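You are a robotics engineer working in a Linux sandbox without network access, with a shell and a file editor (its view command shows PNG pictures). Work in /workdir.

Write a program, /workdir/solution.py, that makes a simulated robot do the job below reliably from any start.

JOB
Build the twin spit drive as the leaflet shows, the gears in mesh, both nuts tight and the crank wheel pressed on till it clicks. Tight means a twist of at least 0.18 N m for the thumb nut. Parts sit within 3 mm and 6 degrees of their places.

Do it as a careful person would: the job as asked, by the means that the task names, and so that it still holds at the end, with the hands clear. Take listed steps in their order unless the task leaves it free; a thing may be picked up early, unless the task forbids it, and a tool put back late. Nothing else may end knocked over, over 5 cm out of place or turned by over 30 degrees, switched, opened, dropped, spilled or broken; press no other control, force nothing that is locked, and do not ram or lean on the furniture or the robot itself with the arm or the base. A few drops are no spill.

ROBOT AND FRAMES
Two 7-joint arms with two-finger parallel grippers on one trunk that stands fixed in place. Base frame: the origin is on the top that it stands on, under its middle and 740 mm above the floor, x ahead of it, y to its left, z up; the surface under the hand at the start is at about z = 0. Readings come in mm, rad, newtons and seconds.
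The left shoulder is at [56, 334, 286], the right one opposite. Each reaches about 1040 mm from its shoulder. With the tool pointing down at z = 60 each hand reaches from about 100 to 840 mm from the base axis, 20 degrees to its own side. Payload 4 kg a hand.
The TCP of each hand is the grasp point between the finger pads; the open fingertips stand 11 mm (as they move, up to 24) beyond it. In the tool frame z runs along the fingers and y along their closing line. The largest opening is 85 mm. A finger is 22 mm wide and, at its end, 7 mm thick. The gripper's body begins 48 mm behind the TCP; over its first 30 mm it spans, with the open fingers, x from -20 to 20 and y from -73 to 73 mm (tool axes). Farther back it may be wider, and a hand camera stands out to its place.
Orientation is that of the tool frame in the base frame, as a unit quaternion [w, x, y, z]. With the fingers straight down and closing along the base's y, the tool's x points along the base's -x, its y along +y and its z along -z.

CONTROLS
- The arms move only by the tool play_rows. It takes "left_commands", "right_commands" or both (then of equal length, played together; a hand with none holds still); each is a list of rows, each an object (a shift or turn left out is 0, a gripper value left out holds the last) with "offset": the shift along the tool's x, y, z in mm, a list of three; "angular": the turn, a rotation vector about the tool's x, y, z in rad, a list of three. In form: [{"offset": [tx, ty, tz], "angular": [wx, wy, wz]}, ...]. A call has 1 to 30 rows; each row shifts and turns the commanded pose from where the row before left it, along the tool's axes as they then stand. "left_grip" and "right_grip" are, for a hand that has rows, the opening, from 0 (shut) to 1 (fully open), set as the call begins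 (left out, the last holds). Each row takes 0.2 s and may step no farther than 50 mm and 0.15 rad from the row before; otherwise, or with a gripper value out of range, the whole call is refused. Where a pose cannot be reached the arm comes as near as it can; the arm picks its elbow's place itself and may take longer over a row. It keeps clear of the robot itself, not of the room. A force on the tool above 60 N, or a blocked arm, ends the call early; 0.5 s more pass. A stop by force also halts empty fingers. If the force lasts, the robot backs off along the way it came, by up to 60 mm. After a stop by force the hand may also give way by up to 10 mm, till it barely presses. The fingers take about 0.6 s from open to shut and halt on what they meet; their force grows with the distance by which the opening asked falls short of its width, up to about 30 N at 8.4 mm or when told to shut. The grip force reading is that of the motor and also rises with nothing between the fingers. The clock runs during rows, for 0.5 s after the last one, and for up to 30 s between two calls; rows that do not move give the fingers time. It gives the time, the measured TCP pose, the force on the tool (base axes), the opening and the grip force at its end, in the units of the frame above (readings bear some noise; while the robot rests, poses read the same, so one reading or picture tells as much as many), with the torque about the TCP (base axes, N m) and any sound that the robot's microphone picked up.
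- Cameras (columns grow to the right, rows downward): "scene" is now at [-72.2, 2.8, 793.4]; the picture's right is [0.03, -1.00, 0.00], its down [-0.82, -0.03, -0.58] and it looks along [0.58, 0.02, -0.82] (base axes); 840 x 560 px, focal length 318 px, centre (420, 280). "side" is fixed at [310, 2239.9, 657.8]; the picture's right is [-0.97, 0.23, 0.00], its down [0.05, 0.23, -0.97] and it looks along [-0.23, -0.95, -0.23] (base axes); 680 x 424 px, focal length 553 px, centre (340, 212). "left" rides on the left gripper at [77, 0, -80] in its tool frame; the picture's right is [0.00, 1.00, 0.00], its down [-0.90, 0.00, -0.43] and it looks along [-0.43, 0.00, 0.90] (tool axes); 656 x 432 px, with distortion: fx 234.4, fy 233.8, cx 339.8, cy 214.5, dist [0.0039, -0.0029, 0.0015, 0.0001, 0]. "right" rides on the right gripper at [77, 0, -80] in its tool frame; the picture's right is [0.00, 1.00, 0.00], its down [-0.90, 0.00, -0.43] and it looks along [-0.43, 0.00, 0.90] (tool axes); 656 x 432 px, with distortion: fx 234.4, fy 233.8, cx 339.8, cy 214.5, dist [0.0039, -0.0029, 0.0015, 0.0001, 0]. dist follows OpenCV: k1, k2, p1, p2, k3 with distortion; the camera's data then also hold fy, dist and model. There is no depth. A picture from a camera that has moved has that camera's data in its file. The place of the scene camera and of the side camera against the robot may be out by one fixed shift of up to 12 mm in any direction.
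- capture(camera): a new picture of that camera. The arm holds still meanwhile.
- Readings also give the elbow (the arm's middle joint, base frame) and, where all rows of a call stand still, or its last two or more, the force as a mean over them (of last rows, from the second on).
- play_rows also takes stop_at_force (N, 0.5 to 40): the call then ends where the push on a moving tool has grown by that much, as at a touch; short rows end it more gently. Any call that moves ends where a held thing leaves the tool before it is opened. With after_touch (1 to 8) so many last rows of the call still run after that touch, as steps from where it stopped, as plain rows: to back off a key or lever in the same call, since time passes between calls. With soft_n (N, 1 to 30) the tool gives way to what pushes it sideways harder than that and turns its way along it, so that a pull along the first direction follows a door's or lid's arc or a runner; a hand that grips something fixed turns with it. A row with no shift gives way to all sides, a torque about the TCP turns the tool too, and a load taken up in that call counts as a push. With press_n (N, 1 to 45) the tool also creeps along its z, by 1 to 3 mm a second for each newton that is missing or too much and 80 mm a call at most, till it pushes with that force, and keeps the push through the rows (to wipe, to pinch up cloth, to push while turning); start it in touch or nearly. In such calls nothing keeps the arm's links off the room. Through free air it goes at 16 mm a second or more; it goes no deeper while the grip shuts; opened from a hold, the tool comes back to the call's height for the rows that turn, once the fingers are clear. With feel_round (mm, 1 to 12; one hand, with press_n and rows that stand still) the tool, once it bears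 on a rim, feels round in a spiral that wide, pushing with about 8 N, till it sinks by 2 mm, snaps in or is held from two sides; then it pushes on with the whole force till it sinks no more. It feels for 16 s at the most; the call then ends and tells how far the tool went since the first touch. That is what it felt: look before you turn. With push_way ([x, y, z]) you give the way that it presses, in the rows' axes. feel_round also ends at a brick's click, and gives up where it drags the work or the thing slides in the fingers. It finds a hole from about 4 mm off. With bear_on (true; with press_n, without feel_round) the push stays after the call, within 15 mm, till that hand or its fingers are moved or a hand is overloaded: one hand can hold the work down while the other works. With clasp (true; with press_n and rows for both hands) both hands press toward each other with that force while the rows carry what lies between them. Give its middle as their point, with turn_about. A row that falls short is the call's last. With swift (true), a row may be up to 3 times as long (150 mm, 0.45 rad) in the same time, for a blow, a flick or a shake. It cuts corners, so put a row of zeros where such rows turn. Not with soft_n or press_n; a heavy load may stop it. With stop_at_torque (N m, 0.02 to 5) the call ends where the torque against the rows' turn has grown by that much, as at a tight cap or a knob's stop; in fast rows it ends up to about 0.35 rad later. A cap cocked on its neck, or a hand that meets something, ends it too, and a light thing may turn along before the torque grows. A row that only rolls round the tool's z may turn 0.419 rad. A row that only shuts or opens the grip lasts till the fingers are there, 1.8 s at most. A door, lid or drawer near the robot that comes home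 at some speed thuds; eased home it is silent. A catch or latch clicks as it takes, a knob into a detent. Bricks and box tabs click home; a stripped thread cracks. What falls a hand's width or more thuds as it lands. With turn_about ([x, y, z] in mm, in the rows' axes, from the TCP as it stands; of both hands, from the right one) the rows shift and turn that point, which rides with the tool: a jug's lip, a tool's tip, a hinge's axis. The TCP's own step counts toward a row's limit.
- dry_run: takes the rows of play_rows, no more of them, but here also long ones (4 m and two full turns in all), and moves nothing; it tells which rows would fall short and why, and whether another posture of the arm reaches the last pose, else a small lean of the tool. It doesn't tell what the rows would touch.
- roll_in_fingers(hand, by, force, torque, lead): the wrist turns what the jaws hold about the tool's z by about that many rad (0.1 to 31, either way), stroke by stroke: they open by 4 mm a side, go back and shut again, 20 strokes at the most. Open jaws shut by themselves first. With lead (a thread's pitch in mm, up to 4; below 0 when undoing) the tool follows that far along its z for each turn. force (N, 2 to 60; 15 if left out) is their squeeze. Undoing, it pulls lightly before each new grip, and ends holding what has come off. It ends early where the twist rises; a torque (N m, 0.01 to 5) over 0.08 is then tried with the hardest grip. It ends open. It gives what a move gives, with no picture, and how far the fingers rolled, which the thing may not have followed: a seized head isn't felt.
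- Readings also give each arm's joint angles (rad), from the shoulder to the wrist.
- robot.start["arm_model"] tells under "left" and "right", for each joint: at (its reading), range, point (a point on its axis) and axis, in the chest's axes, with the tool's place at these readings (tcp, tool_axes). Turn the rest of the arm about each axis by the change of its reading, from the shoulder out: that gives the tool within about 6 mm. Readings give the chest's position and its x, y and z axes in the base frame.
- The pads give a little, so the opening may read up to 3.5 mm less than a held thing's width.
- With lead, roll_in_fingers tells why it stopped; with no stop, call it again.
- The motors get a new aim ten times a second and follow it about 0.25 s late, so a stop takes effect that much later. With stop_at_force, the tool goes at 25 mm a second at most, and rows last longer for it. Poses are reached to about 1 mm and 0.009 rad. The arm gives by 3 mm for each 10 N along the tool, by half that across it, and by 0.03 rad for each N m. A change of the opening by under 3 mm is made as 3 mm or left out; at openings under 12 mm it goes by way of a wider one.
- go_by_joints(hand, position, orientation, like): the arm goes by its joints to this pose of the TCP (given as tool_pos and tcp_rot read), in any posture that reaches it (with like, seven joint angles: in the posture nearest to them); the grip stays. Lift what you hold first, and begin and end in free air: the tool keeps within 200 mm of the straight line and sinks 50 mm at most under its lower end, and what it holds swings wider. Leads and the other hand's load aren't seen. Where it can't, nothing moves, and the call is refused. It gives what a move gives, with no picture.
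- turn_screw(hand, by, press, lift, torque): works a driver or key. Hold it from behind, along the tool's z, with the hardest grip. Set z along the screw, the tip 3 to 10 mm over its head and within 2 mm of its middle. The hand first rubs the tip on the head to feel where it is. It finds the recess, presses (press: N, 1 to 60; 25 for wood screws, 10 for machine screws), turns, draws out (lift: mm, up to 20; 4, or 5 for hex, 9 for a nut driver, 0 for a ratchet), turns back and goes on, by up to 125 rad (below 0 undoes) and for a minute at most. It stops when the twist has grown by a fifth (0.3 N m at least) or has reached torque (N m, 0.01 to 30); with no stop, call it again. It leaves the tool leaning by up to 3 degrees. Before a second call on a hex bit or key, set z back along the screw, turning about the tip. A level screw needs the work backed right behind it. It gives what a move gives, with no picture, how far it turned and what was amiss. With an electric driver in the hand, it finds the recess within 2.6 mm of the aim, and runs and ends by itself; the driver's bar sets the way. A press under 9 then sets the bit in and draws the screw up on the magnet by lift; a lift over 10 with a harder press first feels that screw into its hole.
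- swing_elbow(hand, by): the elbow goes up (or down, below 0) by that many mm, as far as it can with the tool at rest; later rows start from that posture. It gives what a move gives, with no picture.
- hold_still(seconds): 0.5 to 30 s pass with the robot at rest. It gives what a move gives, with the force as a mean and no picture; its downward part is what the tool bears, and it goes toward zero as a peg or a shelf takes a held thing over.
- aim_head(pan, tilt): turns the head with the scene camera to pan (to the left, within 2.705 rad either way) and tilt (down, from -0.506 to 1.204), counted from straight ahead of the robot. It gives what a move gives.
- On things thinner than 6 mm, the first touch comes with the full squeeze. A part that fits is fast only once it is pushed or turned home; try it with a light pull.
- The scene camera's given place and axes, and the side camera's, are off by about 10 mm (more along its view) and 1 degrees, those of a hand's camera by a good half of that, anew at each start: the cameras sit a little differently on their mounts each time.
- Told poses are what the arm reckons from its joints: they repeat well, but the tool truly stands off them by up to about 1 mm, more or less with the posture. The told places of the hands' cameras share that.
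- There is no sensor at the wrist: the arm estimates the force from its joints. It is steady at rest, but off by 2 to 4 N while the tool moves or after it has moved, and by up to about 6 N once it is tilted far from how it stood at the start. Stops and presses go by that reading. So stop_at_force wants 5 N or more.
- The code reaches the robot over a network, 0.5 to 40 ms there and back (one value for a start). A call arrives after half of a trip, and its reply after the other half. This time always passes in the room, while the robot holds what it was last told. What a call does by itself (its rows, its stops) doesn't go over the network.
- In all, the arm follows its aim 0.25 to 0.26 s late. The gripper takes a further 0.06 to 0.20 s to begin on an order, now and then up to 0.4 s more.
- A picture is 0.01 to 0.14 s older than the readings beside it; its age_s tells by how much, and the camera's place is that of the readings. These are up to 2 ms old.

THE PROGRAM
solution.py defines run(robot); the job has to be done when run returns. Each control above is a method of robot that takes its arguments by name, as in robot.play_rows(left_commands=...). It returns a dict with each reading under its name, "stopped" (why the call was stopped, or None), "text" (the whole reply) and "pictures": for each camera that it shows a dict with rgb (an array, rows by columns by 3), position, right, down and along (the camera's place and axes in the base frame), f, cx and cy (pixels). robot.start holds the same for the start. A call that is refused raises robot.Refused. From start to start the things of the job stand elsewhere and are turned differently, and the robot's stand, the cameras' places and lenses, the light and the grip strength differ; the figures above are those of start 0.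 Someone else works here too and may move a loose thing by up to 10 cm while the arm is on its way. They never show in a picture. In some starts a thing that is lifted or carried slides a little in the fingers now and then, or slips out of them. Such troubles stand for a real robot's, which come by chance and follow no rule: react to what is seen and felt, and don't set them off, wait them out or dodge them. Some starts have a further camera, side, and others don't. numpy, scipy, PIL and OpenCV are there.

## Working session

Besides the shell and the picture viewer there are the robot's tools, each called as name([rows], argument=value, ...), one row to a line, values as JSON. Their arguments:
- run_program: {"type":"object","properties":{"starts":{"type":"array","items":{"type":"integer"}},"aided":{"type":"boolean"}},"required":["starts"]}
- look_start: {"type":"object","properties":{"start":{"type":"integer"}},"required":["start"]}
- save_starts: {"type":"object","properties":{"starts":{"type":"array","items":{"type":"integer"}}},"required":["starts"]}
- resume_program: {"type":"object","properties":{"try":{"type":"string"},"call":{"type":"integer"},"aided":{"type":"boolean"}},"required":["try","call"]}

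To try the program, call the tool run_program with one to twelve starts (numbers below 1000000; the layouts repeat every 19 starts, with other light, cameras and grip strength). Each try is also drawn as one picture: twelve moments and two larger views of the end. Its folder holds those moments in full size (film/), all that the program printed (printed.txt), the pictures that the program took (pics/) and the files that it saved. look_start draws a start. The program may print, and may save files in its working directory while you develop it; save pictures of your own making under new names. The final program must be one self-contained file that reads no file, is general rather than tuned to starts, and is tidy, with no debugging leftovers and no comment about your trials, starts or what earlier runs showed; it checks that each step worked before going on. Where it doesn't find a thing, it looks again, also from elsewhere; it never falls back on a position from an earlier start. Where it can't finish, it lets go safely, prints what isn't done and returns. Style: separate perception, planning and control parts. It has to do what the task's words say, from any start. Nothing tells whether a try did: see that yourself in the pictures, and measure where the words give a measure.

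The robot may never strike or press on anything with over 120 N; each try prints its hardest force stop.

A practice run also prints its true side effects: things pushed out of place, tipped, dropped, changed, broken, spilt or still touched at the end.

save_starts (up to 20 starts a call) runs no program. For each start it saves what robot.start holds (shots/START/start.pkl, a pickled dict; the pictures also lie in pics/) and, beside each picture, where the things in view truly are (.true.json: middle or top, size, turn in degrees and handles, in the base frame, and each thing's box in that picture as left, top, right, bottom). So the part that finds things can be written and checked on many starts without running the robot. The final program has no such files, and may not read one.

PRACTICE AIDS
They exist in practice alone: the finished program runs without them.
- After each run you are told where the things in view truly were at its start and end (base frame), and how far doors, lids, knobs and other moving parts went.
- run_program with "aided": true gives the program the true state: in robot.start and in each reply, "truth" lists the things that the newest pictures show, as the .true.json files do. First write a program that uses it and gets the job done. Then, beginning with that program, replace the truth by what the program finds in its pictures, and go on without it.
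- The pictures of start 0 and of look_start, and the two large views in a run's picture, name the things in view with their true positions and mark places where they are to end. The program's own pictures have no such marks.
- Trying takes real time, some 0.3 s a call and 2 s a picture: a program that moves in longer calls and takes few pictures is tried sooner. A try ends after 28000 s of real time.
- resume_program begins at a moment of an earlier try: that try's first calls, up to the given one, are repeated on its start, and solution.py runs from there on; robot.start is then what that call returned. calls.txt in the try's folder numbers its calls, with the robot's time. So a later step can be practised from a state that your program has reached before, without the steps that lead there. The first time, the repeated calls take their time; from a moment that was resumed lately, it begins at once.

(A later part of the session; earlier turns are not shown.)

```bash
cd /workdir && cat src/42_plans.py src/43_steps.py
```

```text
# ======================================================================================
# Planning: grips, places and views
# ======================================================================================

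SPINS = np.linspace(0, 2 * np.pi, 24, endpoint=False)
PITCHES = np.radians([0, 12, -12, 24, -24, 36, -36, 45, -45, 55, 65])
STEEP_PITCHES = tuple(np.radians([70, 80, 90, -60, -75]))
CARRY_HEIGHT = 88.0
SHOVE = 40.0


@dataclass(eq=False)
class Grip:
    """A way to hold a part: the tool's pose in the part's frame, before any spin about the part's axis."""
    tool: Pose
    width: float
    cost: float = 0.0

    @property
    def pitch(self):
        return np.pi - self.tool.tilt


@dataclass
class Approach:
    """A tool pose, and the place and posture from which a straight move leads to it."""
    hand: str
    tool: Pose
    hover: Pose
    joints: np.ndarray
    opening: float
    cost: float
    grip: Grip = None


def unhindered(kind, grips):
    """The grips in which nothing but the pads comes near the part."""
    return [grip for grip in grips if kind.shape.distance(
        grip.tool(np.concatenate([HAND_POINTS, finger_points(round(grip.width + 8))]))).min() > 1.0]


@functools.cache
def fitting_grips(kind):
    """The grips in which a part can be set on its seat. Its axis crosses the pads' ends, or with a steep pitch their sides."""
    found, tip = [], fingertip(kind.width)
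    for pitch, (rank, level), side in itertools.product(PITCHES, enumerate(kind.grip_levels), (-6, 0, 4)):
        crossing = level + (11 + side) * abs(np.sin(pitch))
        contact = min(kind.waists[0].high - max(crossing, 0), (11 - side) / max(abs(np.sin(pitch)), 1e-6))
        if contact > 5.5 and abs(pitch) >= (0.3, 0.0, 0.7)[np.sign(side) + 1]:
            R = pointing_down(0.0, pitch)
            found.append(Grip(Pose(Z * crossing - R @ [side * np.sign(pitch), 0, tip], R), kind.width,
                              1.5 * abs(pitch) + 0.4 * rank + 1.5 * ramp(contact, 11, 5)))
    for pitch, (rank, level) in itertools.product(STEEP_PITCHES * (kind is not BRIDGE), enumerate(kind.grip_levels[:2])):
        R = pointing_down(0.0, pitch)
        found.append(Grip(Pose(Z * level - R @ [-11 * np.sign(pitch), 0, tip - 4], R), kind.width,
                          1.5 * abs(pitch) + 0.4 * rank + 1))
    return unhindered(kind, found)


@functools.cache
def moving_grips(kind):
    """Grips on each of a part's waists from all sides, to move it or turn it over. The bridge is taken off its middle."""
    if kind is BRIDGE:
        return [Grip(grip.tool.shifted(X * along), grip.width, grip.cost + abs(along) / 20)
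                for grip in fitting_grips(kind) for along in (0, -40, 40)]
    found = []
    for waist, pitch, side, depth in itertools.product(kind.waists, SPINS, (-10, -5, 0, 5, 10), (1.5, 4.5, 9)):
        R, tip = pointing_down(0.0, pitch), fingertip(waist.width)
        tool = Pose(Z * (waist.low + waist.high) / 2 - R @ [side, 0, tip - depth], R)
        line = tool.local(np.arange(waist.low + 0.25, waist.high, 0.5)[:, None] * Z)
        contact = 0.5 * ((np.abs(line[:, 0]) < 11) & (line[:, 2] < tip)).sum()
        if contact > 5.5:
            found.append(Grip(tool, waist.width, 2 * ramp(contact, 12, 5) + 0.08 * abs(side) + ramp(depth, 9, 0)))
    return unhindered(kind, found)


def cheapest(approaches):
    return min(filter(None, approaches), key=lambda approach: approach.cost, default=None)


def other(hand):
    return HANDS[1 - HANDS.index(hand)]


def way_out(R):
    """The steepest way up that lies in the plane of the pads, for one or more sets of tool axes."""
    return unit(Z - R[..., 1] * R[..., 2, 1:2])


def wiggle(kind, tool, held, reach):
    """Tool poses that take a held part round two small circles, twist it to and fro, and bring it back."""
    centre = (tool @ held).p
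    twist = 0.11 * kind.period * reach if kind.teeth else reach / 110 * (kind is BRIDGE)
    turns = [(reach * heading(angle), turn(Z * twist * np.sin(1.5 * angle))) for angle in np.arange(24) * np.pi / 6]
    return [Pose(centre + shift + R @ (tool.p - centre), R @ tool.R) for shift, R in turns] + [tool] * 4


def stacked(poses):
    return np.array([pose.p for pose in poses]), np.array([pose.R for pose in poses])


class Planner:
    """Chooses hands, grips and views for the table as it is known. One arm works while the other rests."""

    def __init__(self, models, table, joints):
        """joints(hand) gives an arm's present posture."""
        self.models, self.table, self.joints, self.rests = models, table, joints, {}
        self.shunned = []

    def space(self, hand, heights, other_joints=None):
        balls = arm_balls(self.models[other(hand)], self.rest(other(hand)) if other_joints is None else other_joints)
        return ArmSpace(self.models[hand], self.joints(hand), np.concatenate(balls, 1)[0], heights, self.table.leaflet,
                        [approach.joints for approach in self.shunned if approach.hand == hand])

    def rest(self, hand):
        """A posture high up and out to the arm's own side."""
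        if hand not in self.rests:
            model = self.models[hand]
            place = np.array([330, 560 * np.sign(model.shoulder[1]), 370])
            space = ArmSpace(model, self.joints(hand), np.zeros((0, 4)), None, None)
            p, R = stacked([Pose(place, pointing_down(yaw)) for yaw in SPINS])
            joints, costs = space.best_postures(p, R, 0 * p)
            self.rests[hand] = joints[costs.argmin()]
        return self.rests[hand]

    def route(self, hand, goal, carried, seed):
        return self.space(hand, self.table.heights(), self.joints(other(hand))).route(goal, carried, seed)

    def _rate(self, hand, heights, tools, width, openings, lowest):
        """Approaches for tool poses at which the fingers work at that width and open wider on the way.
        lowest: the height of the lowest point of the fingers or of their load at each pose."""
        p, R = stacked(tools)
        ways = way_out(R)
        costs, chosen = np.full(len(p), np.inf), np.zeros(len(p))
        level = np.flatnonzero(ways[:, 2] > 0.88)
        for extra, opening in zip((0.0, 1.2), openings):
            cost = np.full(len(p), np.inf)
            cost[level] = extra + self._finger_cost(heights, p[level], R[level], ways[level], width, opening)
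            costs, chosen = np.minimum(costs, cost), np.where(cost < costs, opening, chosen)
        fit = np.flatnonzero(np.isfinite(costs))
        rise = ways * (np.maximum(CARRY_HEIGHT - lowest, 35) / ways[:, 2].clip(0.5))[:, None]
        for share in (0, 0.5, 1):
            room = heights.room(placed(HAND_POINTS, p[fit] + share * rise[fit], R[fit]), 10)
            costs[fit] += 1.5 * ramp(room, 14, 4)
            fit = fit[room > 4]
        joints, strain = self.space(hand, heights).best_postures(p[fit], R[fit], rise[fit])
        approaches = [None] * len(p)
        for i, q, more in zip(fit, joints, strain):
            if np.isfinite(more):
                approaches[i] = Approach(hand, tools[i], tools[i].shifted(rise[i]), q, chosen[i], costs[i] + more)
        return approaches

    @staticmethod
    def _finger_cost(heights, p, R, ways, width, opening):
        points = np.concatenate([finger_points(round(w)) for w in (width, opening)])
        points = placed(points[points[:, 2] > -30], p, R)
        sweeps = (0,) if ways[:, 2].min(initial=1) > 0.999 else (0, 12, 28)
        tight, near, wide = (np.min([heights.room(points + s * ways[:, None], margin) for s in sweeps], 0)
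                             for margin in (1, 3, 6))
        return np.where(tight > 1.2, 3.0 * (near < 1.2) + 1.0 * (wide < 1.2), np.inf)

    def _with_grips(self, hand, heights, kind, grips, poses, gaps):
        """For each grip that has one, the best approach to a part in any of the poses.
        gaps: by how much the fingers may stand wider than the part on their way."""
        best, feet = {}, [pose(kind.shape.corners)[:, 2].min() - 4 for pose in poses]
        for width in sorted({grip.width for grip in grips}):
            tries = [(grip, pose @ grip.tool, foot) for grip in grips if grip.width == width for pose, foot in zip(poses, feet)
                     if pose.R[2] @ grip.tool.axis < -0.33 and abs(pose.R[2] @ grip.tool.R[:, 1]) < 0.47]
            if not tries:
                continue
            tried, tools, lowest = zip(*tries)
            found = self._rate(hand, heights, tools, width, [width + gap for gap in gaps], np.array(lowest))
            for approach, grip in zip(found, tried):
                if approach:
                    approach.grip = grip
                    approach.cost += 1.5 * (np.pi - approach.tool.tilt) + 4 * abs(approach.tool.R[2, 1])
                    best[grip] = cheapest([best.get(grip), approach])
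        return best

    def _pickups(self, hand, heights, thing, grips):
        kind = thing.kind
        faces = [thing.pose] + [thing.pose @ kind.flip] * (kind.reversible and thing.pose.tilt > 1.0)
        poses = [pose for face in faces for pose in all_turns(face, np.pi * (kind is BRIDGE))]
        return list(self._with_grips(hand, heights, kind, grips, poses, (18, 10)).values())

    def _onward(self, heights, kind, pickups, goals):
        """The pickup from which a part is best set down in one of the goal poses, at the cost of both, or None."""
        found = []
        for hand in HANDS:
            own = {pickup.grip: pickup for pickup in pickups if pickup.hand == hand}
            for grip, setdown in self._with_grips(hand, heights, kind, own, goals, (12, 7)).items():
                found.append(replace(own[grip], cost=own[grip].cost + grip.cost + setdown.cost))
        return cheapest(found)

    def place(self, load, held, goals):
        """The best way to set a load, held so, down in one of the goal poses, or None."""
        grip = Grip(held.inverse(), load.width)
        return self._with_grips(load.hand, self.table.heights(), load.kind, [grip], goals, (12, 7)).get(grip)

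    def pick(self, thing, seats, instead_of=None):
        """The best grip on a part from which it can be set on one of the seats, or None."""
        heights, best = self.table.heights(instead_of or thing), None
        for flattest, steepest in ((-1.0, 0.01), (0.01, 0.45), (0.45, np.pi)):
            grips = [grip for grip in fitting_grips(thing.kind) if flattest < grip.pitch <= steepest
                     and (best is None or grip.cost + 1.5 * grip.pitch < best.cost)]
            pickups = [pickup for hand in HANDS for pickup in self._pickups(hand, heights, thing, grips)]
            best = cheapest([best, self._onward(heights, thing.kind, pickups, seats)])
        return best

    def restage(self, thing, seats):
        """A grip on a part, and poses on a free place to leave it in: such that it can be brought to a seat from there,
        or else, for one that lies overturned, less far overturned."""
        kind, heights, pickups = thing.kind, self.table.heights(thing), []
        for hand in HANDS:
            found = sorted(self._pickups(hand, heights, thing, moving_grips(kind)), key=lambda a: a.cost + a.grip.cost)
            alike = Counter()
            for pickup in found:
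                key = (pickup.grip.width, *np.round(pickup.grip.tool.axis, 2))
                alike[key] += 1
                pickups += [pickup] * (alike[key] <= 3)
        places = free_places(self.table, kind, thing)[:5] if pickups else []
        for place in places:
            for poses in resting_poses(heights, kind, place):
                approach = self._onward(heights, kind, pickups, poses)
                if approach and self.pick(Thing(kind, poses[0]).righted(), seats, thing):
                    return approach, poses
        for tilt in [np.pi / 2] * (thing.pose.tilt > 1.8) + [thing.pose.tilt] * (thing.pose.tilt > 1.1):
            for place in (place for place in places if norm(place - thing.centre) > 50):
                poses = tipped(heights, kind, place, (tilt, -tilt), SPINS)
                approach = self._onward(heights, kind, pickups, poses)
                if approach:
                    return approach, poses
        return None, None

    def shove(self, thing):
        """A push with shut fingers that brings a part to where it has more room: the approach and the push, or None."""
        around, corners, found = self.table.heights(thing), thing.corners[::2], []
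        for bearing in SPINS:
            way = heading(bearing)
            steps = np.arange(5, SHOVE + 1, 5)[:, None, None] * way
            if around.room(corners + steps, 0).min() < -2.5:
                continue
            crowding = sum(around.room(corners + steps[-1], margin) < -2.5 for margin in (6, 14, 24))
            for quarter, pitch in itertools.product(range(4), (0.0, 0.4)):
                R = pointing_down(bearing + quarter * np.pi / 2, pitch)
                fingers = finger_points(0) @ R.T
                tips = fingers[fingers[:, 2] < fingers[:, 2].min() + 16]
                behind = ((thing.centre - corners) @ way).max() + (tips @ way).max() + 4
                place = thing.centre - behind * way - tips.mean(0)
                place[2] += 2.5 - around.room(place + fingers + steps - steps[0], 3).min()
                if (place + tips)[:, 2].min() < thing.centre[2] + 2:
                    found.append((Pose(place, R), steps[-1, 0], 3 * crowding + 3 * pitch))
        if not found:
            return None, None
        tools, pushes, costs = zip(*found)
        lowest = np.array([tool.p[2] - 30 for tool in tools])
        plans = [(approach.cost + cost, approach, push) for hand in HANDS for approach, push, cost
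                 in zip(self._rate(hand, self.table.heights(), tools, 0, (0,), lowest), pushes, costs) if approach]
        return min(plans, key=lambda plan: plan[0], default=(0, None, None))[1:]

    def touch(self, tools, opening, part):
        """The best of several tool poses for working on a part with empty fingers at that opening, or None."""
        heights = self.table.heights(part)
        lowest = np.array([tool.p[2] - 45 for tool in tools])
        return cheapest(a for hand in HANDS for a in self._rate(hand, heights, tools, opening, (opening,), lowest))

    def look(self, cameras, points, distances, used=()):
        """Where one of the hands' cameras sees most of the points, from another side than the used places.
        cameras: a view by each of those hands."""
        heights, centre, best = self.table.heights(), (points.min(0) + points.max(0)) / 2, None
        tools, costs = [], []
        for yaw, pitch, aside, far in itertools.product(
                SPINS[::2], (0, 0.3, -0.3, -0.6, 0.6), (0, -0.4, 0.4), distances):
            R = pointing_down(yaw, pitch)
            aim = R @ unit([-0.1, aside, 1])
            tools.append(Pose(centre - far * aim - R @ CAMERA_MOUNT.p, R))
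            alike = [ramp(norm(aim - unit(centre - eye)), 0.55, 0.15) for eye in used]
            costs.append(4 * (1 + aim[2]) + 0.5 * abs(pitch) + 2.5 * np.log(far / distances[0]) + 4 * sum(alike))
        p, R = stacked(tools)
        hand_points = placed(np.concatenate([HAND_POINTS[::3], finger_points(85)[::9]]), p, R)
        free = np.flatnonzero((heights.room(hand_points, 22) > 20) & (hand_points[..., 2].min(1) > CARRY_HEIGHT))
        for hand, camera in cameras.items():
            cost = np.array([costs[i] + 20 * (1 - camera.would_show(tools[i], points).mean()) for i in free])
            order = np.argsort(cost)[:200]
            chosen = free[order]
            joints, strain = self.space(hand, heights).best_postures(p[chosen], R[chosen], 0 * p[chosen])
            for i, q, total in zip(chosen, joints, cost[order] + strain):
                if np.isfinite(total) and (best is None or total < best.cost):
                    best = Approach(hand, tools[i], tools[i], q, 85.0, total)
        return best


# ======================================================================================
# Planning: the leaflet's steps
# ======================================================================================

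@dataclass(eq=False)
class Seat:
    """A place on the plate, and the kind of part that goes there."""
    kind: Kind
    spot: tuple
    foot: float             # the height of the part's foot once it is home
    entry: float            # the top of the pin, stud or shaft that it goes onto
    rest: float             # how far above its home it comes to rest, before it is screwed or pressed on


SEATS = [Seat(kind, spot, *heights) for kind, spots, *heights in (
    (DRIVE_GEAR, [DRIVE_PIN], PLATE_TOP + 0.5, PIN_TOP, 0.0),
    (SPIT_GEAR, SPIT_PINS, PLATE_TOP + 0.8, PIN_TOP, 0.0),
    (IDLER, IDLER_PINS, PLATE_TOP, PIN_TOP, 0.0),
    (SLEEVE, STUDS, PLATE_TOP, STUD_TOP, 0.0),
    (BRIDGE, [DRIVE_PIN], 40.3, SHAFT_TOP, 0.0),
    (NUT, STUDS, 48.0, STUD_TOP, 8.0),
    (CRANK, [DRIVE_PIN], 53.0, SHAFT_TOP, 1.3)) for spot in spots]


def meshed(gear, kind, place):
    """The pose at a place in which a gear of that kind meshes with a given gear."""
    bearing = azimuth(place - gear.pose.p)
    phase = gear.kind.teeth * (bearing - gear.pose.yaw)
    return Pose(place, turn(Z * (bearing + np.pi - (np.pi - phase) / kind.teeth)))


def home_pose(table, seat, plate):
    """A part's pose on its seat, and the turn after which it fits again, which is 0 if any turn does.
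    A spit gear is turned so that the idler will find room between its teeth and those of the drive gear."""
    kind, pose = seat.kind, plate @ Pose([*seat.spot, seat.foot])
    if kind not in (SPIT_GEAR, IDLER):
        return pose, np.pi * (kind is BRIDGE)
    gears = [part for part in table.parts if part.fitted and part.kind.teeth]
    if kind is SPIT_GEAR:
        pin = min((plate([*pin, PLATE_TOP]) for pin in IDLER_PINS), key=lambda pin: norm(pin - pose.p))
        gears = [Thing(IDLER, meshed(gear, IDLER, pin)) for gear in gears if gear.kind is DRIVE_GEAR]
    turns = [meshed(gear, kind, pose.p) for gear in gears if 35 < norm(gear.pose.p - pose.p) < 55] or [pose]
    return turns[0].spun(wrap(turns[-1].yaw - turns[0].yaw, kind.period) / 2), kind.period


def all_turns(pose, period=0.0):
    return [pose.spun(angle) for angle in (np.arange(0, 2 * np.pi - 0.01, period) if period else SPINS)]


def free_places(table, kind, without=None):
    """Bare places between the plate and the boards where a part can be set down and taken again; the nearest first."""
    corners = np.concatenate([thing.corners for thing in [table.plate] + table.boards])
    grid = TopMap(corners.min(0)[:2], corners.max(0)[:2], 10, 0)
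    heights, points, places = table.heights(without), grid.points[grid.within(corners) > 0], []
    points[:, 2] = heights.under(points, 0)
    rim = points[:, None] + min(kind.radius + 6, 40) * heading(SPINS)
    level = (heights.under(rim, 0).min(1) == points[:, 2]) & (points[:, 2] <= BOARD_TOP)
    for margin in (40, 28, 18):
        bare = points[level & (heights.under(points, min(round(kind.radius) + margin, 80)) == points[:, 2])]
        for point in sorted(bare, key=lambda point: norm(point - table.plate.pose.p)):
            if all(norm(point - place) > 60 for place in places):
                places.append(point)
    return places


def tipped(heights, kind, place, tilts, yaws):
    """The poses in which a part, tipped by one of the tilts and turned by one of the yaws, has room on a place."""
    poses = [Pose(-turn(Y * tilt) @ kind.body, turn(Y * tilt)) for tilt in tilts]
    poses = [Pose(place).spun(yaw) @ pose.raised(-pose(kind.shape.corners)[:, 2].min()) for pose in poses for yaw in yaws]
    return [pose for pose in poses if heights.room(pose(kind.shape.corners), 4) > -1]


def resting_poses(heights, kind, place):
    """Groups of poses in which a part may be left at a place: upright; a sleeve also on its side;
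    a wheel also leaning to either side, from where it falls back onto its foot."""
    groups = [([0.0], SPINS)]
    if kind is SLEEVE:
        groups += [((np.pi / 2, -np.pi / 2), (yaw, yaw + np.pi)) for yaw in SPINS[:12:3]]
    elif kind is not BRIDGE:
        groups += [((tilt, -tilt), SPINS) for tilt in (0.4, 0.75, 1.0)]
    return filter(None, (tipped(heights, kind, place, *group) for group in groups))
```

```bash
cd /workdir && cat src/50_rig.py src/51_arms.py
```

```text
# ======================================================================================
# Control: the robot's motions
# ======================================================================================

class Failure(Exception):
    """The job can't be finished."""


class Mishap(Exception):
    """Something went otherwise than planned; the step may be tried again."""


class Refusal(Mishap):
    """The robot can't go where it was meant to; it stands safely where it is."""


class Rig:
    """The robot's controls, with its latest readings."""

    def __init__(self, robot):
        self.robot, self.readings, self.sounds = robot, dict(robot.start), ""
        chest = Pose(robot.start["chest position"], np.transpose(robot.start["chest axes"])).rigid()
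        self.models = {hand: ArmModel(robot.start["arm_model"][hand], chest) for hand in HANDS}
        self.lenses = {camera: Lens() for camera in robot.start["pictures"]}
        self.first_views = {camera: self._view(camera, picture) for camera, picture in robot.start["pictures"].items()}

    def call(self, control, **arguments):
        try:
            reply = getattr(self.robot, control)(**arguments)
        except self.robot.Refused as refusal:
            raise Refusal(f"{control} was refused: {refusal}") from refusal
        self.readings.update(reply)
        self.sounds += str(reply.get("heard") or "")
        return reply

    def tool(self, hand):
        w, x, y, z = self.readings[f"{hand}_tcp_rot"]
        return Pose(self.readings[f"{hand}_tool_pos"], Rotation.from_quat([x, y, z, w]).as_matrix())

    def joints(self, hand):
        return np.array(self.readings[f"{hand}_joint angles"])

    def opening(self, hand):
        return self.readings[f"{hand}_grip_width"]

    def twist(self, hand):
        """The torque against a turn of the tool about its z."""
        return -float(self.tool(hand).axis @ self.readings[f"{hand}_moment"])

    def _view(self, camera, picture):
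        return View(picture, self.lenses[camera], self.opening(camera) if camera in HANDS else None)

    def look(self, camera):
        return self._view(camera, self.call("capture", camera=camera)["pictures"][camera])

    def swing(self, hand, joints, tool=None):
        """Goes to a posture by the joints; tool is the exact pose wanted there."""
        tool = tool or self.models[hand].pose(joints)
        x, y, z, w = Rotation.from_matrix(tool.R).as_quat().tolist()
        reply = self.call("go_by_joints", hand=hand, position=tool.p.tolist(), orientation=[w, x, y, z], like=joints.tolist())
        if reply["stopped"]:
            raise Mishap(f"the {hand} arm was stopped on its way: {reply['stopped']}")

    def glide(self, hand, *stops, step=25.0, opening=None, **options):
        """Moves the tool in straight lines through the stops. Returns the last reply."""
        path = [self.tool(hand)]
        for stop in stops:
            distance, angle = path[-1].gap(stop)
            count = int(max(distance / step, angle / 0.12)) + 1
            path += [path[-1].towards(stop, (k + 1) / count) for k in range(count)]
        steps = [a.inverse() @ b for a, b in itertools.pairwise(path)]
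        rows = [{"offset": s.p.tolist(), "angular": turn_vector(s.R).tolist()} for s in steps]
        rows += [{}] * (not options or not rows)
        if opening is not None:
            options[f"{hand}_grip"] = float(np.clip(opening / FULL_OPENING, 0, 1))
        for first in range(0, len(rows), 30):
            reply = self.call("play_rows", **{f"{hand}_commands": rows[first:first + 30]}, **options)
            if reply["stopped"]:
                break
        return reply

    def grip(self, hand, opening):
        self.glide(hand, opening=opening)

    def spin(self, hand, angle):
        """Turns the tool about its z, and lets it come to rest."""
        count = int(abs(angle) / 0.2) + 1
        self.call("play_rows", **{f"{hand}_commands": [{"angular": [0, 0, float(angle) / count]}] * count + [{}]})


@dataclass
class Load:
    """A part in the fingers: its pose in the tool's frame, and the approach by which it was taken."""
    kind: Kind
    held: Pose
    pickup: Approach

    @property
    def hand(self):
        return self.pickup.hand

    @property
    def width(self):
        return self.pickup.grip.width


class Arms:
    """Moves one arm at a time along planned routes, and keeps track of what it holds."""

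    def __init__(self, rig, table):
        self.rig, self.table, self.planner = rig, table, Planner(rig.models, table, rig.joints)
        self.load, self.latest = None, None

    def carried(self, hand):
        """Points of the fingers and of their load, in the tool's frame."""
        points = finger_points(round(self.rig.opening(hand)))[::9]
        if self.load and self.load.hand == hand:
            points = np.concatenate([points, self.load.held(self.load.kind.shape.corners[::5])])
        return points

    @property
    def held_part(self):
        return Thing(self.load.kind, self.rig.tool(self.load.hand) @ self.load.held)

    def check_load(self):
        """Raises a mishap if the fingers have lost their load."""
        if self.load and self.rig.opening(self.load.hand) < self.load.width - 5:
            self.drop("has slipped out of the fingers")

    def drop(self, why):
        kind, self.table.last_known[self.load.kind] = self.load.kind, self.held_part.centre
        self.load = None
        raise Mishap(f"the {kind.name} {why}")

    def reach(self, approach, opening=None):
        """Brings a hand to the start of an approach, after the other has made way."""
        self.latest = approach
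        self.park(other(approach.hand))
        self.rise(approach.hand)
        if opening is not None and abs(self.rig.opening(approach.hand) - opening) > 2:
            self.rig.grip(approach.hand, opening)
        self.travel(approach.hand, approach.joints, approach.hover)

    def shun_latest(self):
        """Makes the planner prefer other ways to the one that was taken last."""
        self.planner.shunned += filter(None, [self.latest])
        self.latest = None

    def park(self, hand):
        rest = self.planner.rest(hand)
        if np.abs(self.rig.joints(hand) - rest).max() > 0.25:
            self.rise(hand)
            self.travel(hand, rest)

    def rise(self, hand):
        """Lifts the hand, in the plane of its pads, till the fingers and their load are above all the work."""
        tool = self.rig.tool(hand)
        missing = CARRY_HEIGHT - tool(self.carried(hand))[:, 2].min()
        if missing > 8:
            way = way_out(tool.R)
            self.glide(hand, tool.shifted(way * min(missing, 20)), tool.shifted(way * missing / way[2]), step=15)

    def travel(self, hand, joints, tool=None):
        for seed in range(5):
            route = self.planner.route(hand, joints, self.carried(hand), seed)
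            if route and self._follow(hand, route, tool):
                return
        raise Refusal(f"the {hand} arm finds no way")

    def _follow(self, hand, route, tool):
        """Goes along a route. Returns whether the robot took every leg of it."""
        for posture in route:
            try:
                self.rig.swing(hand, posture, tool if posture is route[-1] else None)
            except Refusal:
                return False
            finally:
                self.check_load()
        return True

    def glide(self, hand, *stops, **options):
        reply = self.rig.glide(hand, *stops, **options)
        self.check_load()
        return reply

    def lower(self, hand, *stops, beyond=0.0, step=4.0):
        """Moves through the stops, and some way down beyond the last, till the tool meets something.
        Returns how far above the last stop it then is."""
        self.glide(hand, *stops[:-1], stops[-1].raised(-beyond), step=step, stop_at_force=8)
        return self.rig.tool(hand).p[2] - stops[-1].p[2]

    def press(self, hand, force, *stops):
        """Pushes straight down with a force, while the tool goes through the stops or else stands still."""
        tool = self.rig.tool(hand)
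        return self.glide(hand, *(stops or [tool] * 6), press_n=force, push_way=(-Z @ tool.R).tolist())


class Scout:
    """Takes the pictures that the table is read from."""

    def __init__(self, rig, table, arms):
        self.rig, self.table, self.arms = rig, table, arms
        self.cameras = {hand: rig.first_views[hand] for hand in HANDS}

    def view_of(self, points, distances, earlier=(), hands=HANDS):
        """A hand's view of some points from another side than the earlier ones, or None."""
        cameras = {hand: self.cameras[hand] for hand in hands}
        approach = self.arms.planner.look(cameras, points, distances, [view.pose.p for view in earlier])
        if approach is None:
            return None
        try:
            self.arms.reach(approach, FULL_OPENING)
        except Mishap as mishap:
            print(f"A view is left out: {mishap}.")
            self.arms.shun_latest()
            return None
        return self.rig.look(approach.hand)

    def views_of(self, points, distances, count, earlier=(), hands=HANDS):
        views = list(earlier)
        for _ in range(count):
            views += filter(None, [self.view_of(points, distances, views, hands)])
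        return views

    def get_bearings(self):
        """Finds the plate, the boards and the leaflet, and calibrates the hands' cameras on the bare plate."""
        views = list(self.rig.first_views.values())
        for view in self._wider_views():
            views += filter(None, [view])
            if self.table.spot(views):
                break
        else:
            raise Failure("the plate, the two boards and the leaflet were not all found")
        for hand in HANDS:
            self._calibrate(hand)

    def _wider_views(self):
        """Nothing at first; then views past the plate, where the leaflet may stand, and at last of all the table."""
        yield None
        spots = [[x, y, 0] for x in (500, 250) for y in (0, 350, -350)]
        if self.table.plate and len(self.table.boards) == 2:
            aside = 230 * np.cross(Z, unit(self.table.boards[0].pose.p - self.table.boards[1].pose.p))
            spots = [self.table.plate.pose.p + aside, self.table.plate.pose.p - aside] + spots
        for number, spot in enumerate(np.array(spots, float)):
            yield self.view_of(box_corners(spot - [200, 200, 0], spot + 200), (450, 550))
            if number == 1:
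                for hand in HANDS:
                    self.arms.park(hand)
                yield self.rig.look("scene")

    def _calibrate(self, hand):
        views = []
        for count in (2, 1, 1, 1):
            views = self.views_of(self.table.plate.pose(PLATE_OUTLINE.corners[::4]), (190, 230, 280), count, views, [hand])
            pose, score = calibrate(views[::-1][:3], self.table.plate.pose) if views else (None, 0.0)
            if score > 0.5:
                self.table.plate.pose = pose
                return
        raise Failure(f"the {hand} hand's camera does not make out the plate")

    def survey_boards(self):
        """Finds the parts on and about the boards."""
        for board in sorted(self.table.boards, key=lambda board: board.pose.p[1]):
            points = board.pose(box_points((-165, -125, 15), (165, 125, 15), 40))
            views = self.views_of(points, (250, 290, 340), 3)
            if views:
                read = read_board(views, board.pose)
                board.kind, board.pose = read.kind, read.pose
            for kind in BOARD_PARTS[board.kind]:
                self.table.last_known[kind] = board.pose.p
                self.table.find(views, kind, board.pose(box_corners((-175, -135, 0), (175, 135, 10))))

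    def seek(self, kind):
        """Looks for the parts of a kind that are not where they were: round the last known place, then farther
        and farther off, and then once more between those places."""
        centre = self.table.last_known.get(kind, self.table.plate.pose.p) * [1, 1, 0]
        rings = ((0, 24), (210, 4), (420, 2), (100, 8), (320, 3))
        half = 150 + 100 * (kind is BRIDGE)
        for far, spot in ((far, centre + far * heading(angle)) for far, step in rings for angle in SPINS[::step]):
            points, views = spot + box_points((-half, -half, 15), (half, half, 15), 50), []
            for count in (2, 1)[:1 if far else 2] if spot[0] > -50 and norm(spot) < 1000 else ():
                views = self.views_of(points, (260, 300, 360), count, views)
                self.table.review(views, points)
                for part in self.table.find(views, kind, points, tumbled=True):
                    self._look_closer(part, views)
                if not self.table.missing(kind):
                    return
        raise Failure(f"the {kind.name} was not found")

    def _look_closer(self, part, views):
        """Finds a part anew with one more view, from near by and from another side."""
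        reach = part.kind.radius + 25
        views = self.views_of(part.corners[::4], (170, 210, 260), 1, views)
        self.table.parts.remove(part)
        self.table.find(views, part.kind, box_corners(part.centre - reach, part.centre + reach), tumbled=True)
```

```bash
cd /workdir && cat src/52_fitter.py src/53_finisher.py src/60_job.py
```

```text
class Fitter:
    """Takes parts and sets them on their seats, and checks each of these."""

    def __init__(self, rig, table, arms, scout):
        self.rig, self.table, self.arms, self.scout, self.planner = rig, table, arms, scout, arms.planner

    def resting_on(self, seat, plate=None):
        """Where a part comes to rest on its seat, and the turn after which it fits again."""
        pose, period = home_pose(self.table, seat, plate or self.table.plate.pose)
        return pose.raised(seat.rest), period

    def take(self, part, approach):
        """Grips a part and lifts it, looking twice on the way down whether it still lies as planned."""
        hand, kind, planned = approach.hand, part.kind, part.pose
        self.arms.reach(approach, approach.opening)
        grip = self._regard(part, planned, approach)
        rise = way_out(grip.R) / way_out(grip.R)[2]
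        clear = part.corners[:, 2].max() + 10 - grip(self.arms.carried(hand))[:, 2].min()
        self.arms.lower(hand, grip.shifted(rise * clear), step=12)
        grip = self._regard(part, planned, approach)
        self.table.forget(part)
        if self.arms.lower(hand, grip.shifted(rise * (clear - 6)), grip) > 2.5:
            raise Mishap(f"the fingers met something on their way down to the {kind.name}")
        self.rig.grip(hand, 0)
        opening, width = self.rig.opening(hand), approach.grip.width
        if abs(opening - width + 1) > 3:
            self.rig.grip(hand, max(approach.opening, opening + 6))
            raise Mishap(f"the fingers closed to {opening:.0f} mm, which is not the {kind.name}'s width")
        held = self.rig.tool(hand).inverse() @ part.pose
        if kind.reversible and held.axis @ approach.grip.tool.inverse().axis < 0:
            held = held @ kind.flip
        self.arms.load = Load(kind, squared_up(kind, held, width), replace(approach, tool=grip))
        self.arms.rise(hand)
        self._see_load()

    def _regard(self, part, planned, approach):
        """The planned grip, moved along with the part as a new picture shows it."""
        if self.table.follow(self.rig.look(approach.hand), part) < STILL_THERE:
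            self.table.forget(part)
            raise Mishap(f"the {part.kind.name} is no longer where it was")
        pose = part.pose if part.kind is BRIDGE else part.pose.spun_like(planned)
        if pose.gap(planned)[0] > 7 or pose.gap(planned)[1] > 0.2:
            raise Mishap(f"the {part.kind.name} lies otherwise than it seemed")
        if pose.gap(planned)[1] < 0.02 and part.kind is not BRIDGE:
            pose = Pose(pose.p, planned.R)
        return pose @ planned.inverse() @ approach.tool

    def _see_load(self):
        load = self.arms.load
        view = self.rig.look(load.hand)
        load.held, _ = find_in_hand(view, load.kind, load.held, load.width)
        return view

    def shove(self, part, approach, push):
        """Pushes a part along with the shut fingers. Where it comes to lie has to be looked for."""
        self.arms.reach(approach, 0)
        self.table.forget(part)
        if self.arms.lower(approach.hand, approach.tool.raised(45), approach.tool) < 2.5:
            self.arms.glide(approach.hand, approach.tool.shifted(push), step=4, stop_at_force=8)
            self.arms.glide(approach.hand, self.rig.tool(approach.hand).shifted(-5 * unit(push)))
        self.arms.rise(approach.hand)

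    def put_down(self, poses):
        """Sets the load down in one of several poses and lets go. Returns whether there was a way to."""
        load = self.arms.load
        unspun = load.held.spun(azimuth(load.held.R[1]) - np.pi / 2)
        approach = self.planner.place(load, unspun, poses)
        if approach is None:
            return False
        pose = approach.tool @ unspun
        self.arms.reach(approach)
        self._see_load()
        goal = pose.spun_like(self.arms.held_part.pose) @ load.held.inverse()
        self.arms.lower(load.hand, goal.at_height(approach.hover.p[2]), goal.raised(12), step=10)
        self.arms.lower(load.hand, goal, beyond=4, step=3)
        part = self.let_go(approach.opening).righted()
        self.table.parts.append(part)
        if self.table.follow(self.rig.look(load.hand), part) < STILL_THERE:
            self.table.forget(part)
        return True

    def put_back(self):
        """Returns the load the way it came. How it then lies has to be looked for."""
        pickup = self.arms.load.pickup
        self.arms.reach(pickup)
        self.arms.lower(pickup.hand, pickup.tool, step=5)
        self.let_go(pickup.opening)

    def leave_below(self):
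        """Lowers the load onto whatever is under it, and lets go."""
        load = self.arms.load
        self.arms.lower(load.hand, self.rig.tool(load.hand).raised(-self.arms.held_part.corners[:, 2].min()), step=10)
        self.let_go(load.width + 10)

    def let_go(self, opening):
        """Opens the fingers and lifts the hand. Returns the part as it was left."""
        hand, part, self.arms.load = self.arms.load.hand, self.arms.held_part, None
        self.table.last_known[part.kind] = part.centre
        self.rig.grip(hand, opening)
        self.arms.rise(hand)
        return part

    def insert(self, seat):
        """Sets the load on its pin, stud or shaft, lets go and looks how it sits. Returns the part."""
        load = self.arms.load
        for attempt in range(4):
            goals, planned = all_turns(*self.resting_on(seat)), load.pickup.grip.tool.inverse().spun_like(load.held)
            approach = self.planner.place(load, load.held, goals) or self.planner.place(load, planned, goals)
            if approach is None:
                raise Mishap(f"the {load.kind.name} can't reach its place as it is held")
            try:
                self.arms.reach(approach)
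            except Refusal:
                self.arms.shun_latest()
                continue
            if self._thread_on(seat, approach):
                self.let_go(approach.opening)
                return self.inspect(load.hand, seat)
            self.arms.rise(load.hand)
            self.planner.shunned += [approach] * attempt
        raise Mishap(f"the {load.kind.name} does not go on")

    def _aim(self, seat):
        """The tool's pose that puts the load on its seat, from one picture of both."""
        view, part = self._see_load(), self.arms.held_part
        if seat.kind.teeth:
            self.table.follow_teeth(view, part)
        pose, period = self.resting_on(seat, self.table.follow_plate(view, [part]))
        return pose.spun_like(part.pose, period) @ self.arms.load.held.inverse()

    def _thread_on(self, seat, approach):
        """Lowers the load onto its seat, wiggling where it catches. Returns whether it went on."""
        hand, travel = approach.hand, seat.entry - seat.foot - seat.rest
        goal = self._aim(seat)
        if goal.gap(approach.tool)[1] > 0.3:
            return False
        if self.arms.lower(hand, goal.at_height(approach.hover.p[2] - 3), goal.raised(travel + 7), step=10) > 3:
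            return False
        goal, self.rig.sounds = self._aim(seat), ""
        gap = self.arms.lower(hand, goal.raised(travel + 3), goal, beyond=2.5, step=3)
        for reach in (1.0, 1.8, 2.5, 1.5):
            if gap < 2.0:
                break
            self.arms.press(hand, 6, *wiggle(seat.kind, self.rig.tool(hand), self.arms.load.held, reach))
            gap, before = self.rig.tool(hand).p[2] - goal.p[2], gap
            if gap < 3.0 and before - gap < 0.4:
                break
        if seat.kind is CRANK and gap < 3.0:
            self.press_till_snap(hand, (19, 24))
        return gap < max(3.0, 0.5 * travel)

    def press_till_snap(self, hand, forces):
        for force in forces:
            if not self.clicked:
                self.arms.press(hand, force)

    @property
    def clicked(self):
        """Whether the crank wheel has snapped onto the shaft."""
        return "snap" in self.rig.sounds or "click" in self.rig.sounds

    def inspect(self, hand, seat):
        """Notes the part that sits on a seat. If the hand's picture leaves a doubt, others are taken."""
        views, sightings = [self.rig.look(hand)], []
        while True:
            home, _ = home_pose(self.table, seat, self.table.follow_plate(views[-1]))
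            part, score = self.table.on_post(views[-1], seat.kind, home, seat.entry - seat.foot + 4)
            rise = part.pose.p[2] - home.p[2]
            part.fitted = rise < seat.rest + 2.5 and part.pose.tilt < 0.09
            if part.fitted:
                part.pose = Pose(home.p + Z * (seat.rest if rise > seat.rest - 3.5 else max(rise, 0)), turn(Z * part.pose.yaw))
            sightings.append((score * (1.5 if part.fitted else 1), part))
            if (part.fitted and score > LIKELY) or len(views) == 3:
                break
            self.table.parts.append(part)
            count, views = len(views), self.scout.views_of(part.corners[::4], (150, 180, 220), 1, views)
            self.table.parts.remove(part)
            if len(views) == count:
                break
        score, part = max(sightings, key=lambda sighting: sighting[0])
        if score < STILL_THERE:
            raise Mishap(f"the {seat.kind.name} is not on its place")
        self.table.parts.append(part)
        if not part.fitted:
            raise Mishap(f"the {seat.kind.name} has not gone down to its place")
        return part


THREAD_PITCH = 1.25
NUT_OPENING = 41.0
WRIST_STROKE = 1.3      # long enough for the pads to bear on the nut's knurls from every side
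TIGHT, AMPLE = 0.22, 0.36       # N m: the least reading of a nut's twist that will do, and that at which to stop


class Finisher:
    """Screws the nuts down and presses the crank wheel home."""

    def __init__(self, rig, table, arms, fitter):
        self.rig, self.table, self.arms, self.fitter = rig, table, arms, fitter

    def finish(self, seat, part):
        if seat.kind is NUT:
            self.tighten(seat, part)
        if seat.kind is CRANK and not self.fitter.clicked:
            self.press_home(seat, part)

    def _come_over(self, seat, part, level, width, opening, yaws):
        """Brings an empty hand straight over a part on its seat, for the fingertips to reach a level above its foot
        when they stand at that width. Returns the hand and the tool's pose for that."""
        tip = part.pose(Z * (level + fingertip(width)))
        approach = self.arms.planner.touch([Pose(tip, pointing_down(yaw)) for yaw in yaws], opening, part)
        if approach is None:
            raise Mishap(f"no hand can stand straight over the {part.kind.name}")
        self.arms.reach(approach, opening)
        post = self.table.follow_plate(self.rig.look(approach.hand))([*seat.spot, 0])
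        return approach.hand, Pose([*post[:2], tip[2]], approach.tool.R)

    def tighten(self, seat, nut):
        """Screws a nut down its stud and twists it tight. A nut that jams on its way is screwed off again."""
        hand, grip = self._come_over(seat, nut, 4.0, NUT.width, NUT_OPENING, SPINS)
        if self.arms.lower(hand, grip.raised(20), grip) < 2.5:
            way = nut.pose.p[2] - seat.foot
            gone = self._screw(hand, way + 1.5)
            if way - gone < 2.5 and any(self._twist_up(hand) >= TIGHT for _ in range(3)):
                nut.pose = nut.pose.at_height(seat.foot)
                return self.arms.rise(hand)
            if way - gone >= 2.5 and gone < 0.1:
                self._screw(hand, way - seat.rest - 1)
                self.rig.grip(hand, NUT_OPENING)
        self.arms.rise(hand)
        self.table.forget(nut)
        self.fitter.inspect(hand, seat)
        raise Mishap("the thumb nut is not tight yet")

    def _screw(self, hand, depth):
        """Rolls a nut down its thread by up to that depth, or up if it is negative. Returns how far it went."""
        whole, rolled, way = 2 * np.pi * abs(depth) / THREAD_PITCH, 0.0, float(np.sign(depth))
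        while whole - rolled > 0.5:
            reply = self.rig.call("roll_in_fingers", hand=hand, by=way * float(min(whole - rolled, 30)), force=20,
                                  torque=0.18 if way > 0 else 0.5, lead=way * THREAD_PITCH)
            rolled += abs(reply["fingers rolled"])
            if reply["stopped"] or abs(reply["fingers rolled"]) < 0.3:
                break
        return rolled * THREAD_PITCH / (2 * np.pi)

    def _twist_up(self, hand):
        """Turns a nut on with the hardest grip, in small steps. Returns the greatest twist that it bore."""
        self.rig.grip(hand, NUT_OPENING)
        self.rig.spin(hand, -max(WRIST_STROKE + 0.4 - self.rig.models[hand].room_to_spin(self.rig.joints(hand)), 0.2))
        idle = []
        for _ in range(3):
            self.rig.spin(hand, 0.07)
            idle.append(self.rig.twist(hand))
        self.rig.grip(hand, 0)
        greatest = 0.0
        for _ in np.arange(0, WRIST_STROKE, 0.05):
            if greatest < AMPLE:
                self.rig.spin(hand, 0.05)
                greatest = max(greatest, self.rig.twist(hand) - np.mean(idle))
        self.rig.grip(hand, NUT_OPENING)
        return greatest

    def press_home(self, seat, crank):
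        """Presses the crank wheel down with a fingertip to either side of the shaft, till it clicks."""
        yaws = crank.pose.yaw + np.add.outer((0, np.pi), (0, -0.25, 0.25)).ravel()
        hand, touch = self._come_over(seat, crank, CRANK.waists[0].high, 28, 28, yaws)
        if self.arms.lower(hand, touch.raised(25), touch, beyond=3) < 4:
            self.fitter.press_till_snap(hand, (25, 35, 45))
        self.arms.rise(hand)
        if not self.fitter.clicked:
            self.table.forget(crank)
            self.fitter.inspect(hand, seat)
            raise Mishap("the crank wheel has not clicked")


# ======================================================================================
# The job
# ======================================================================================

ATTEMPTS = 8


class Job:
    """Fills the seats in the leaflet's order, and tries a step again after a mishap."""

    def __init__(self, robot):
        self.rig, self.table = Rig(robot), Table()
        self.arms = Arms(self.rig, self.table)
        self.scout = Scout(self.rig, self.table, self.arms)
        self.fitter = Fitter(self.rig, self.table, self.arms, self.scout)
        self.finisher = Finisher(self.rig, self.table, self.arms, self.fitter)
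        self.to_do = list(SEATS)

    def prepare(self):
        self.scout.get_bearings()
        self.scout.survey_boards()

    def build(self):
        while self.to_do:
            self.fill(self.to_do[0])
            print(f"The {self.to_do.pop(0).kind.name} is on.")

    def fill(self, seat):
        self.arms.planner.shunned.clear()
        for _ in range(ATTEMPTS):
            try:
                return self.finisher.finish(seat, self.occupy(seat))
            except Mishap as mishap:
                print(f"Trying again: {mishap}.")
                self.arms.shun_latest()
                self.empty_hand()
        raise Failure(f"the {seat.kind.name} could not be fitted")

    def occupy(self, seat):
        """The part that sits on a seat, after one has been set there if need be."""
        for part in self.table.on_spot(seat.kind, self.table.plate.pose([*seat.spot, 0])):
            if part.fitted:
                return part
        if self.arms.load is None:
            self.fetch(seat)
        return self.fitter.insert(seat)

    def fetch(self, seat):
        """Takes a part for a seat, after moving it if it can't go there as it lies. One that is stuck on the seat comes first."""
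        kind = seat.kind
        pose, period = self.fitter.resting_on(seat)
        goals = all_turns(pose, period * (kind is BRIDGE))
        for _ in range(4):
            if self.table.missing(kind):
                self.scout.seek(kind)
            parts = self.table.on_spot(kind, pose.p) or self.table.loose(kind)
            plans = [(self.arms.planner.pick(part, goals), part) for part in parts]
            if any(approach for approach, _ in plans):
                approach, part = min((plan for plan in plans if plan[0]), key=lambda plan: plan[0].cost)
                return self.fitter.take(part, approach)
            if not any(self.restage(part, goals) for part in parts) and not any(map(self.shove, parts)):
                for part in parts:
                    self.table.forget(part)
                break
        raise Mishap(f"no grip was found that brings the {kind.name} to its place")

    def restage(self, part, goals):
        """Moves a part to a free place, turning it over as need be. Returns whether there was a way to."""
        approach, poses = self.arms.planner.restage(part, goals)
        if approach:
            self.fitter.take(part, approach)
            if not self.fitter.put_down(poses):
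                raise Mishap(f"the {part.kind.name} can't be set down as it is held")
        return approach is not None

    def shove(self, part):
        """Pushes a part out to where it has more room. Returns whether there was a way to."""
        approach, push = self.arms.planner.shove(part)
        if approach:
            self.fitter.shove(part, approach, push)
        return approach is not None

    def empty_hand(self):
        """Sets down what is still held: on a free place, or else where it was taken from."""
        load = self.arms.load
        if load is None:
            return
        try:
            places, heights = free_places(self.table, load.kind)[:6], self.table.heights()
            choices = [poses for place in places for poses in resting_poses(heights, load.kind, place)]
            if not any(map(self.fitter.put_down, choices)):
                self.fitter.put_back()
        except Mishap as mishap:
            print(f"While setting it down: {mishap}.")

    def withdraw(self):
        """Lets go of everything and takes both hands away from the work."""
        self.empty_hand()
        for hand in HANDS:
            try:
                if self.arms.load and self.arms.load.hand == hand:
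                    self.fitter.leave_below()
                self.arms.park(hand)
            except Mishap as mishap:
                print(f"The {hand} arm stays where it is: {mishap}.")


def run(robot):
    job = Job(robot)
    try:
        job.prepare()
        job.build()
    except (Failure, Mishap) as failure:
        print(f"Giving up: {failure}.")
    finally:
        job.withdraw()
        left = ", ".join(seat.kind.name for seat in job.to_do)
        print(f"Not done: {left}." if left else "The spit drive is built.")
```

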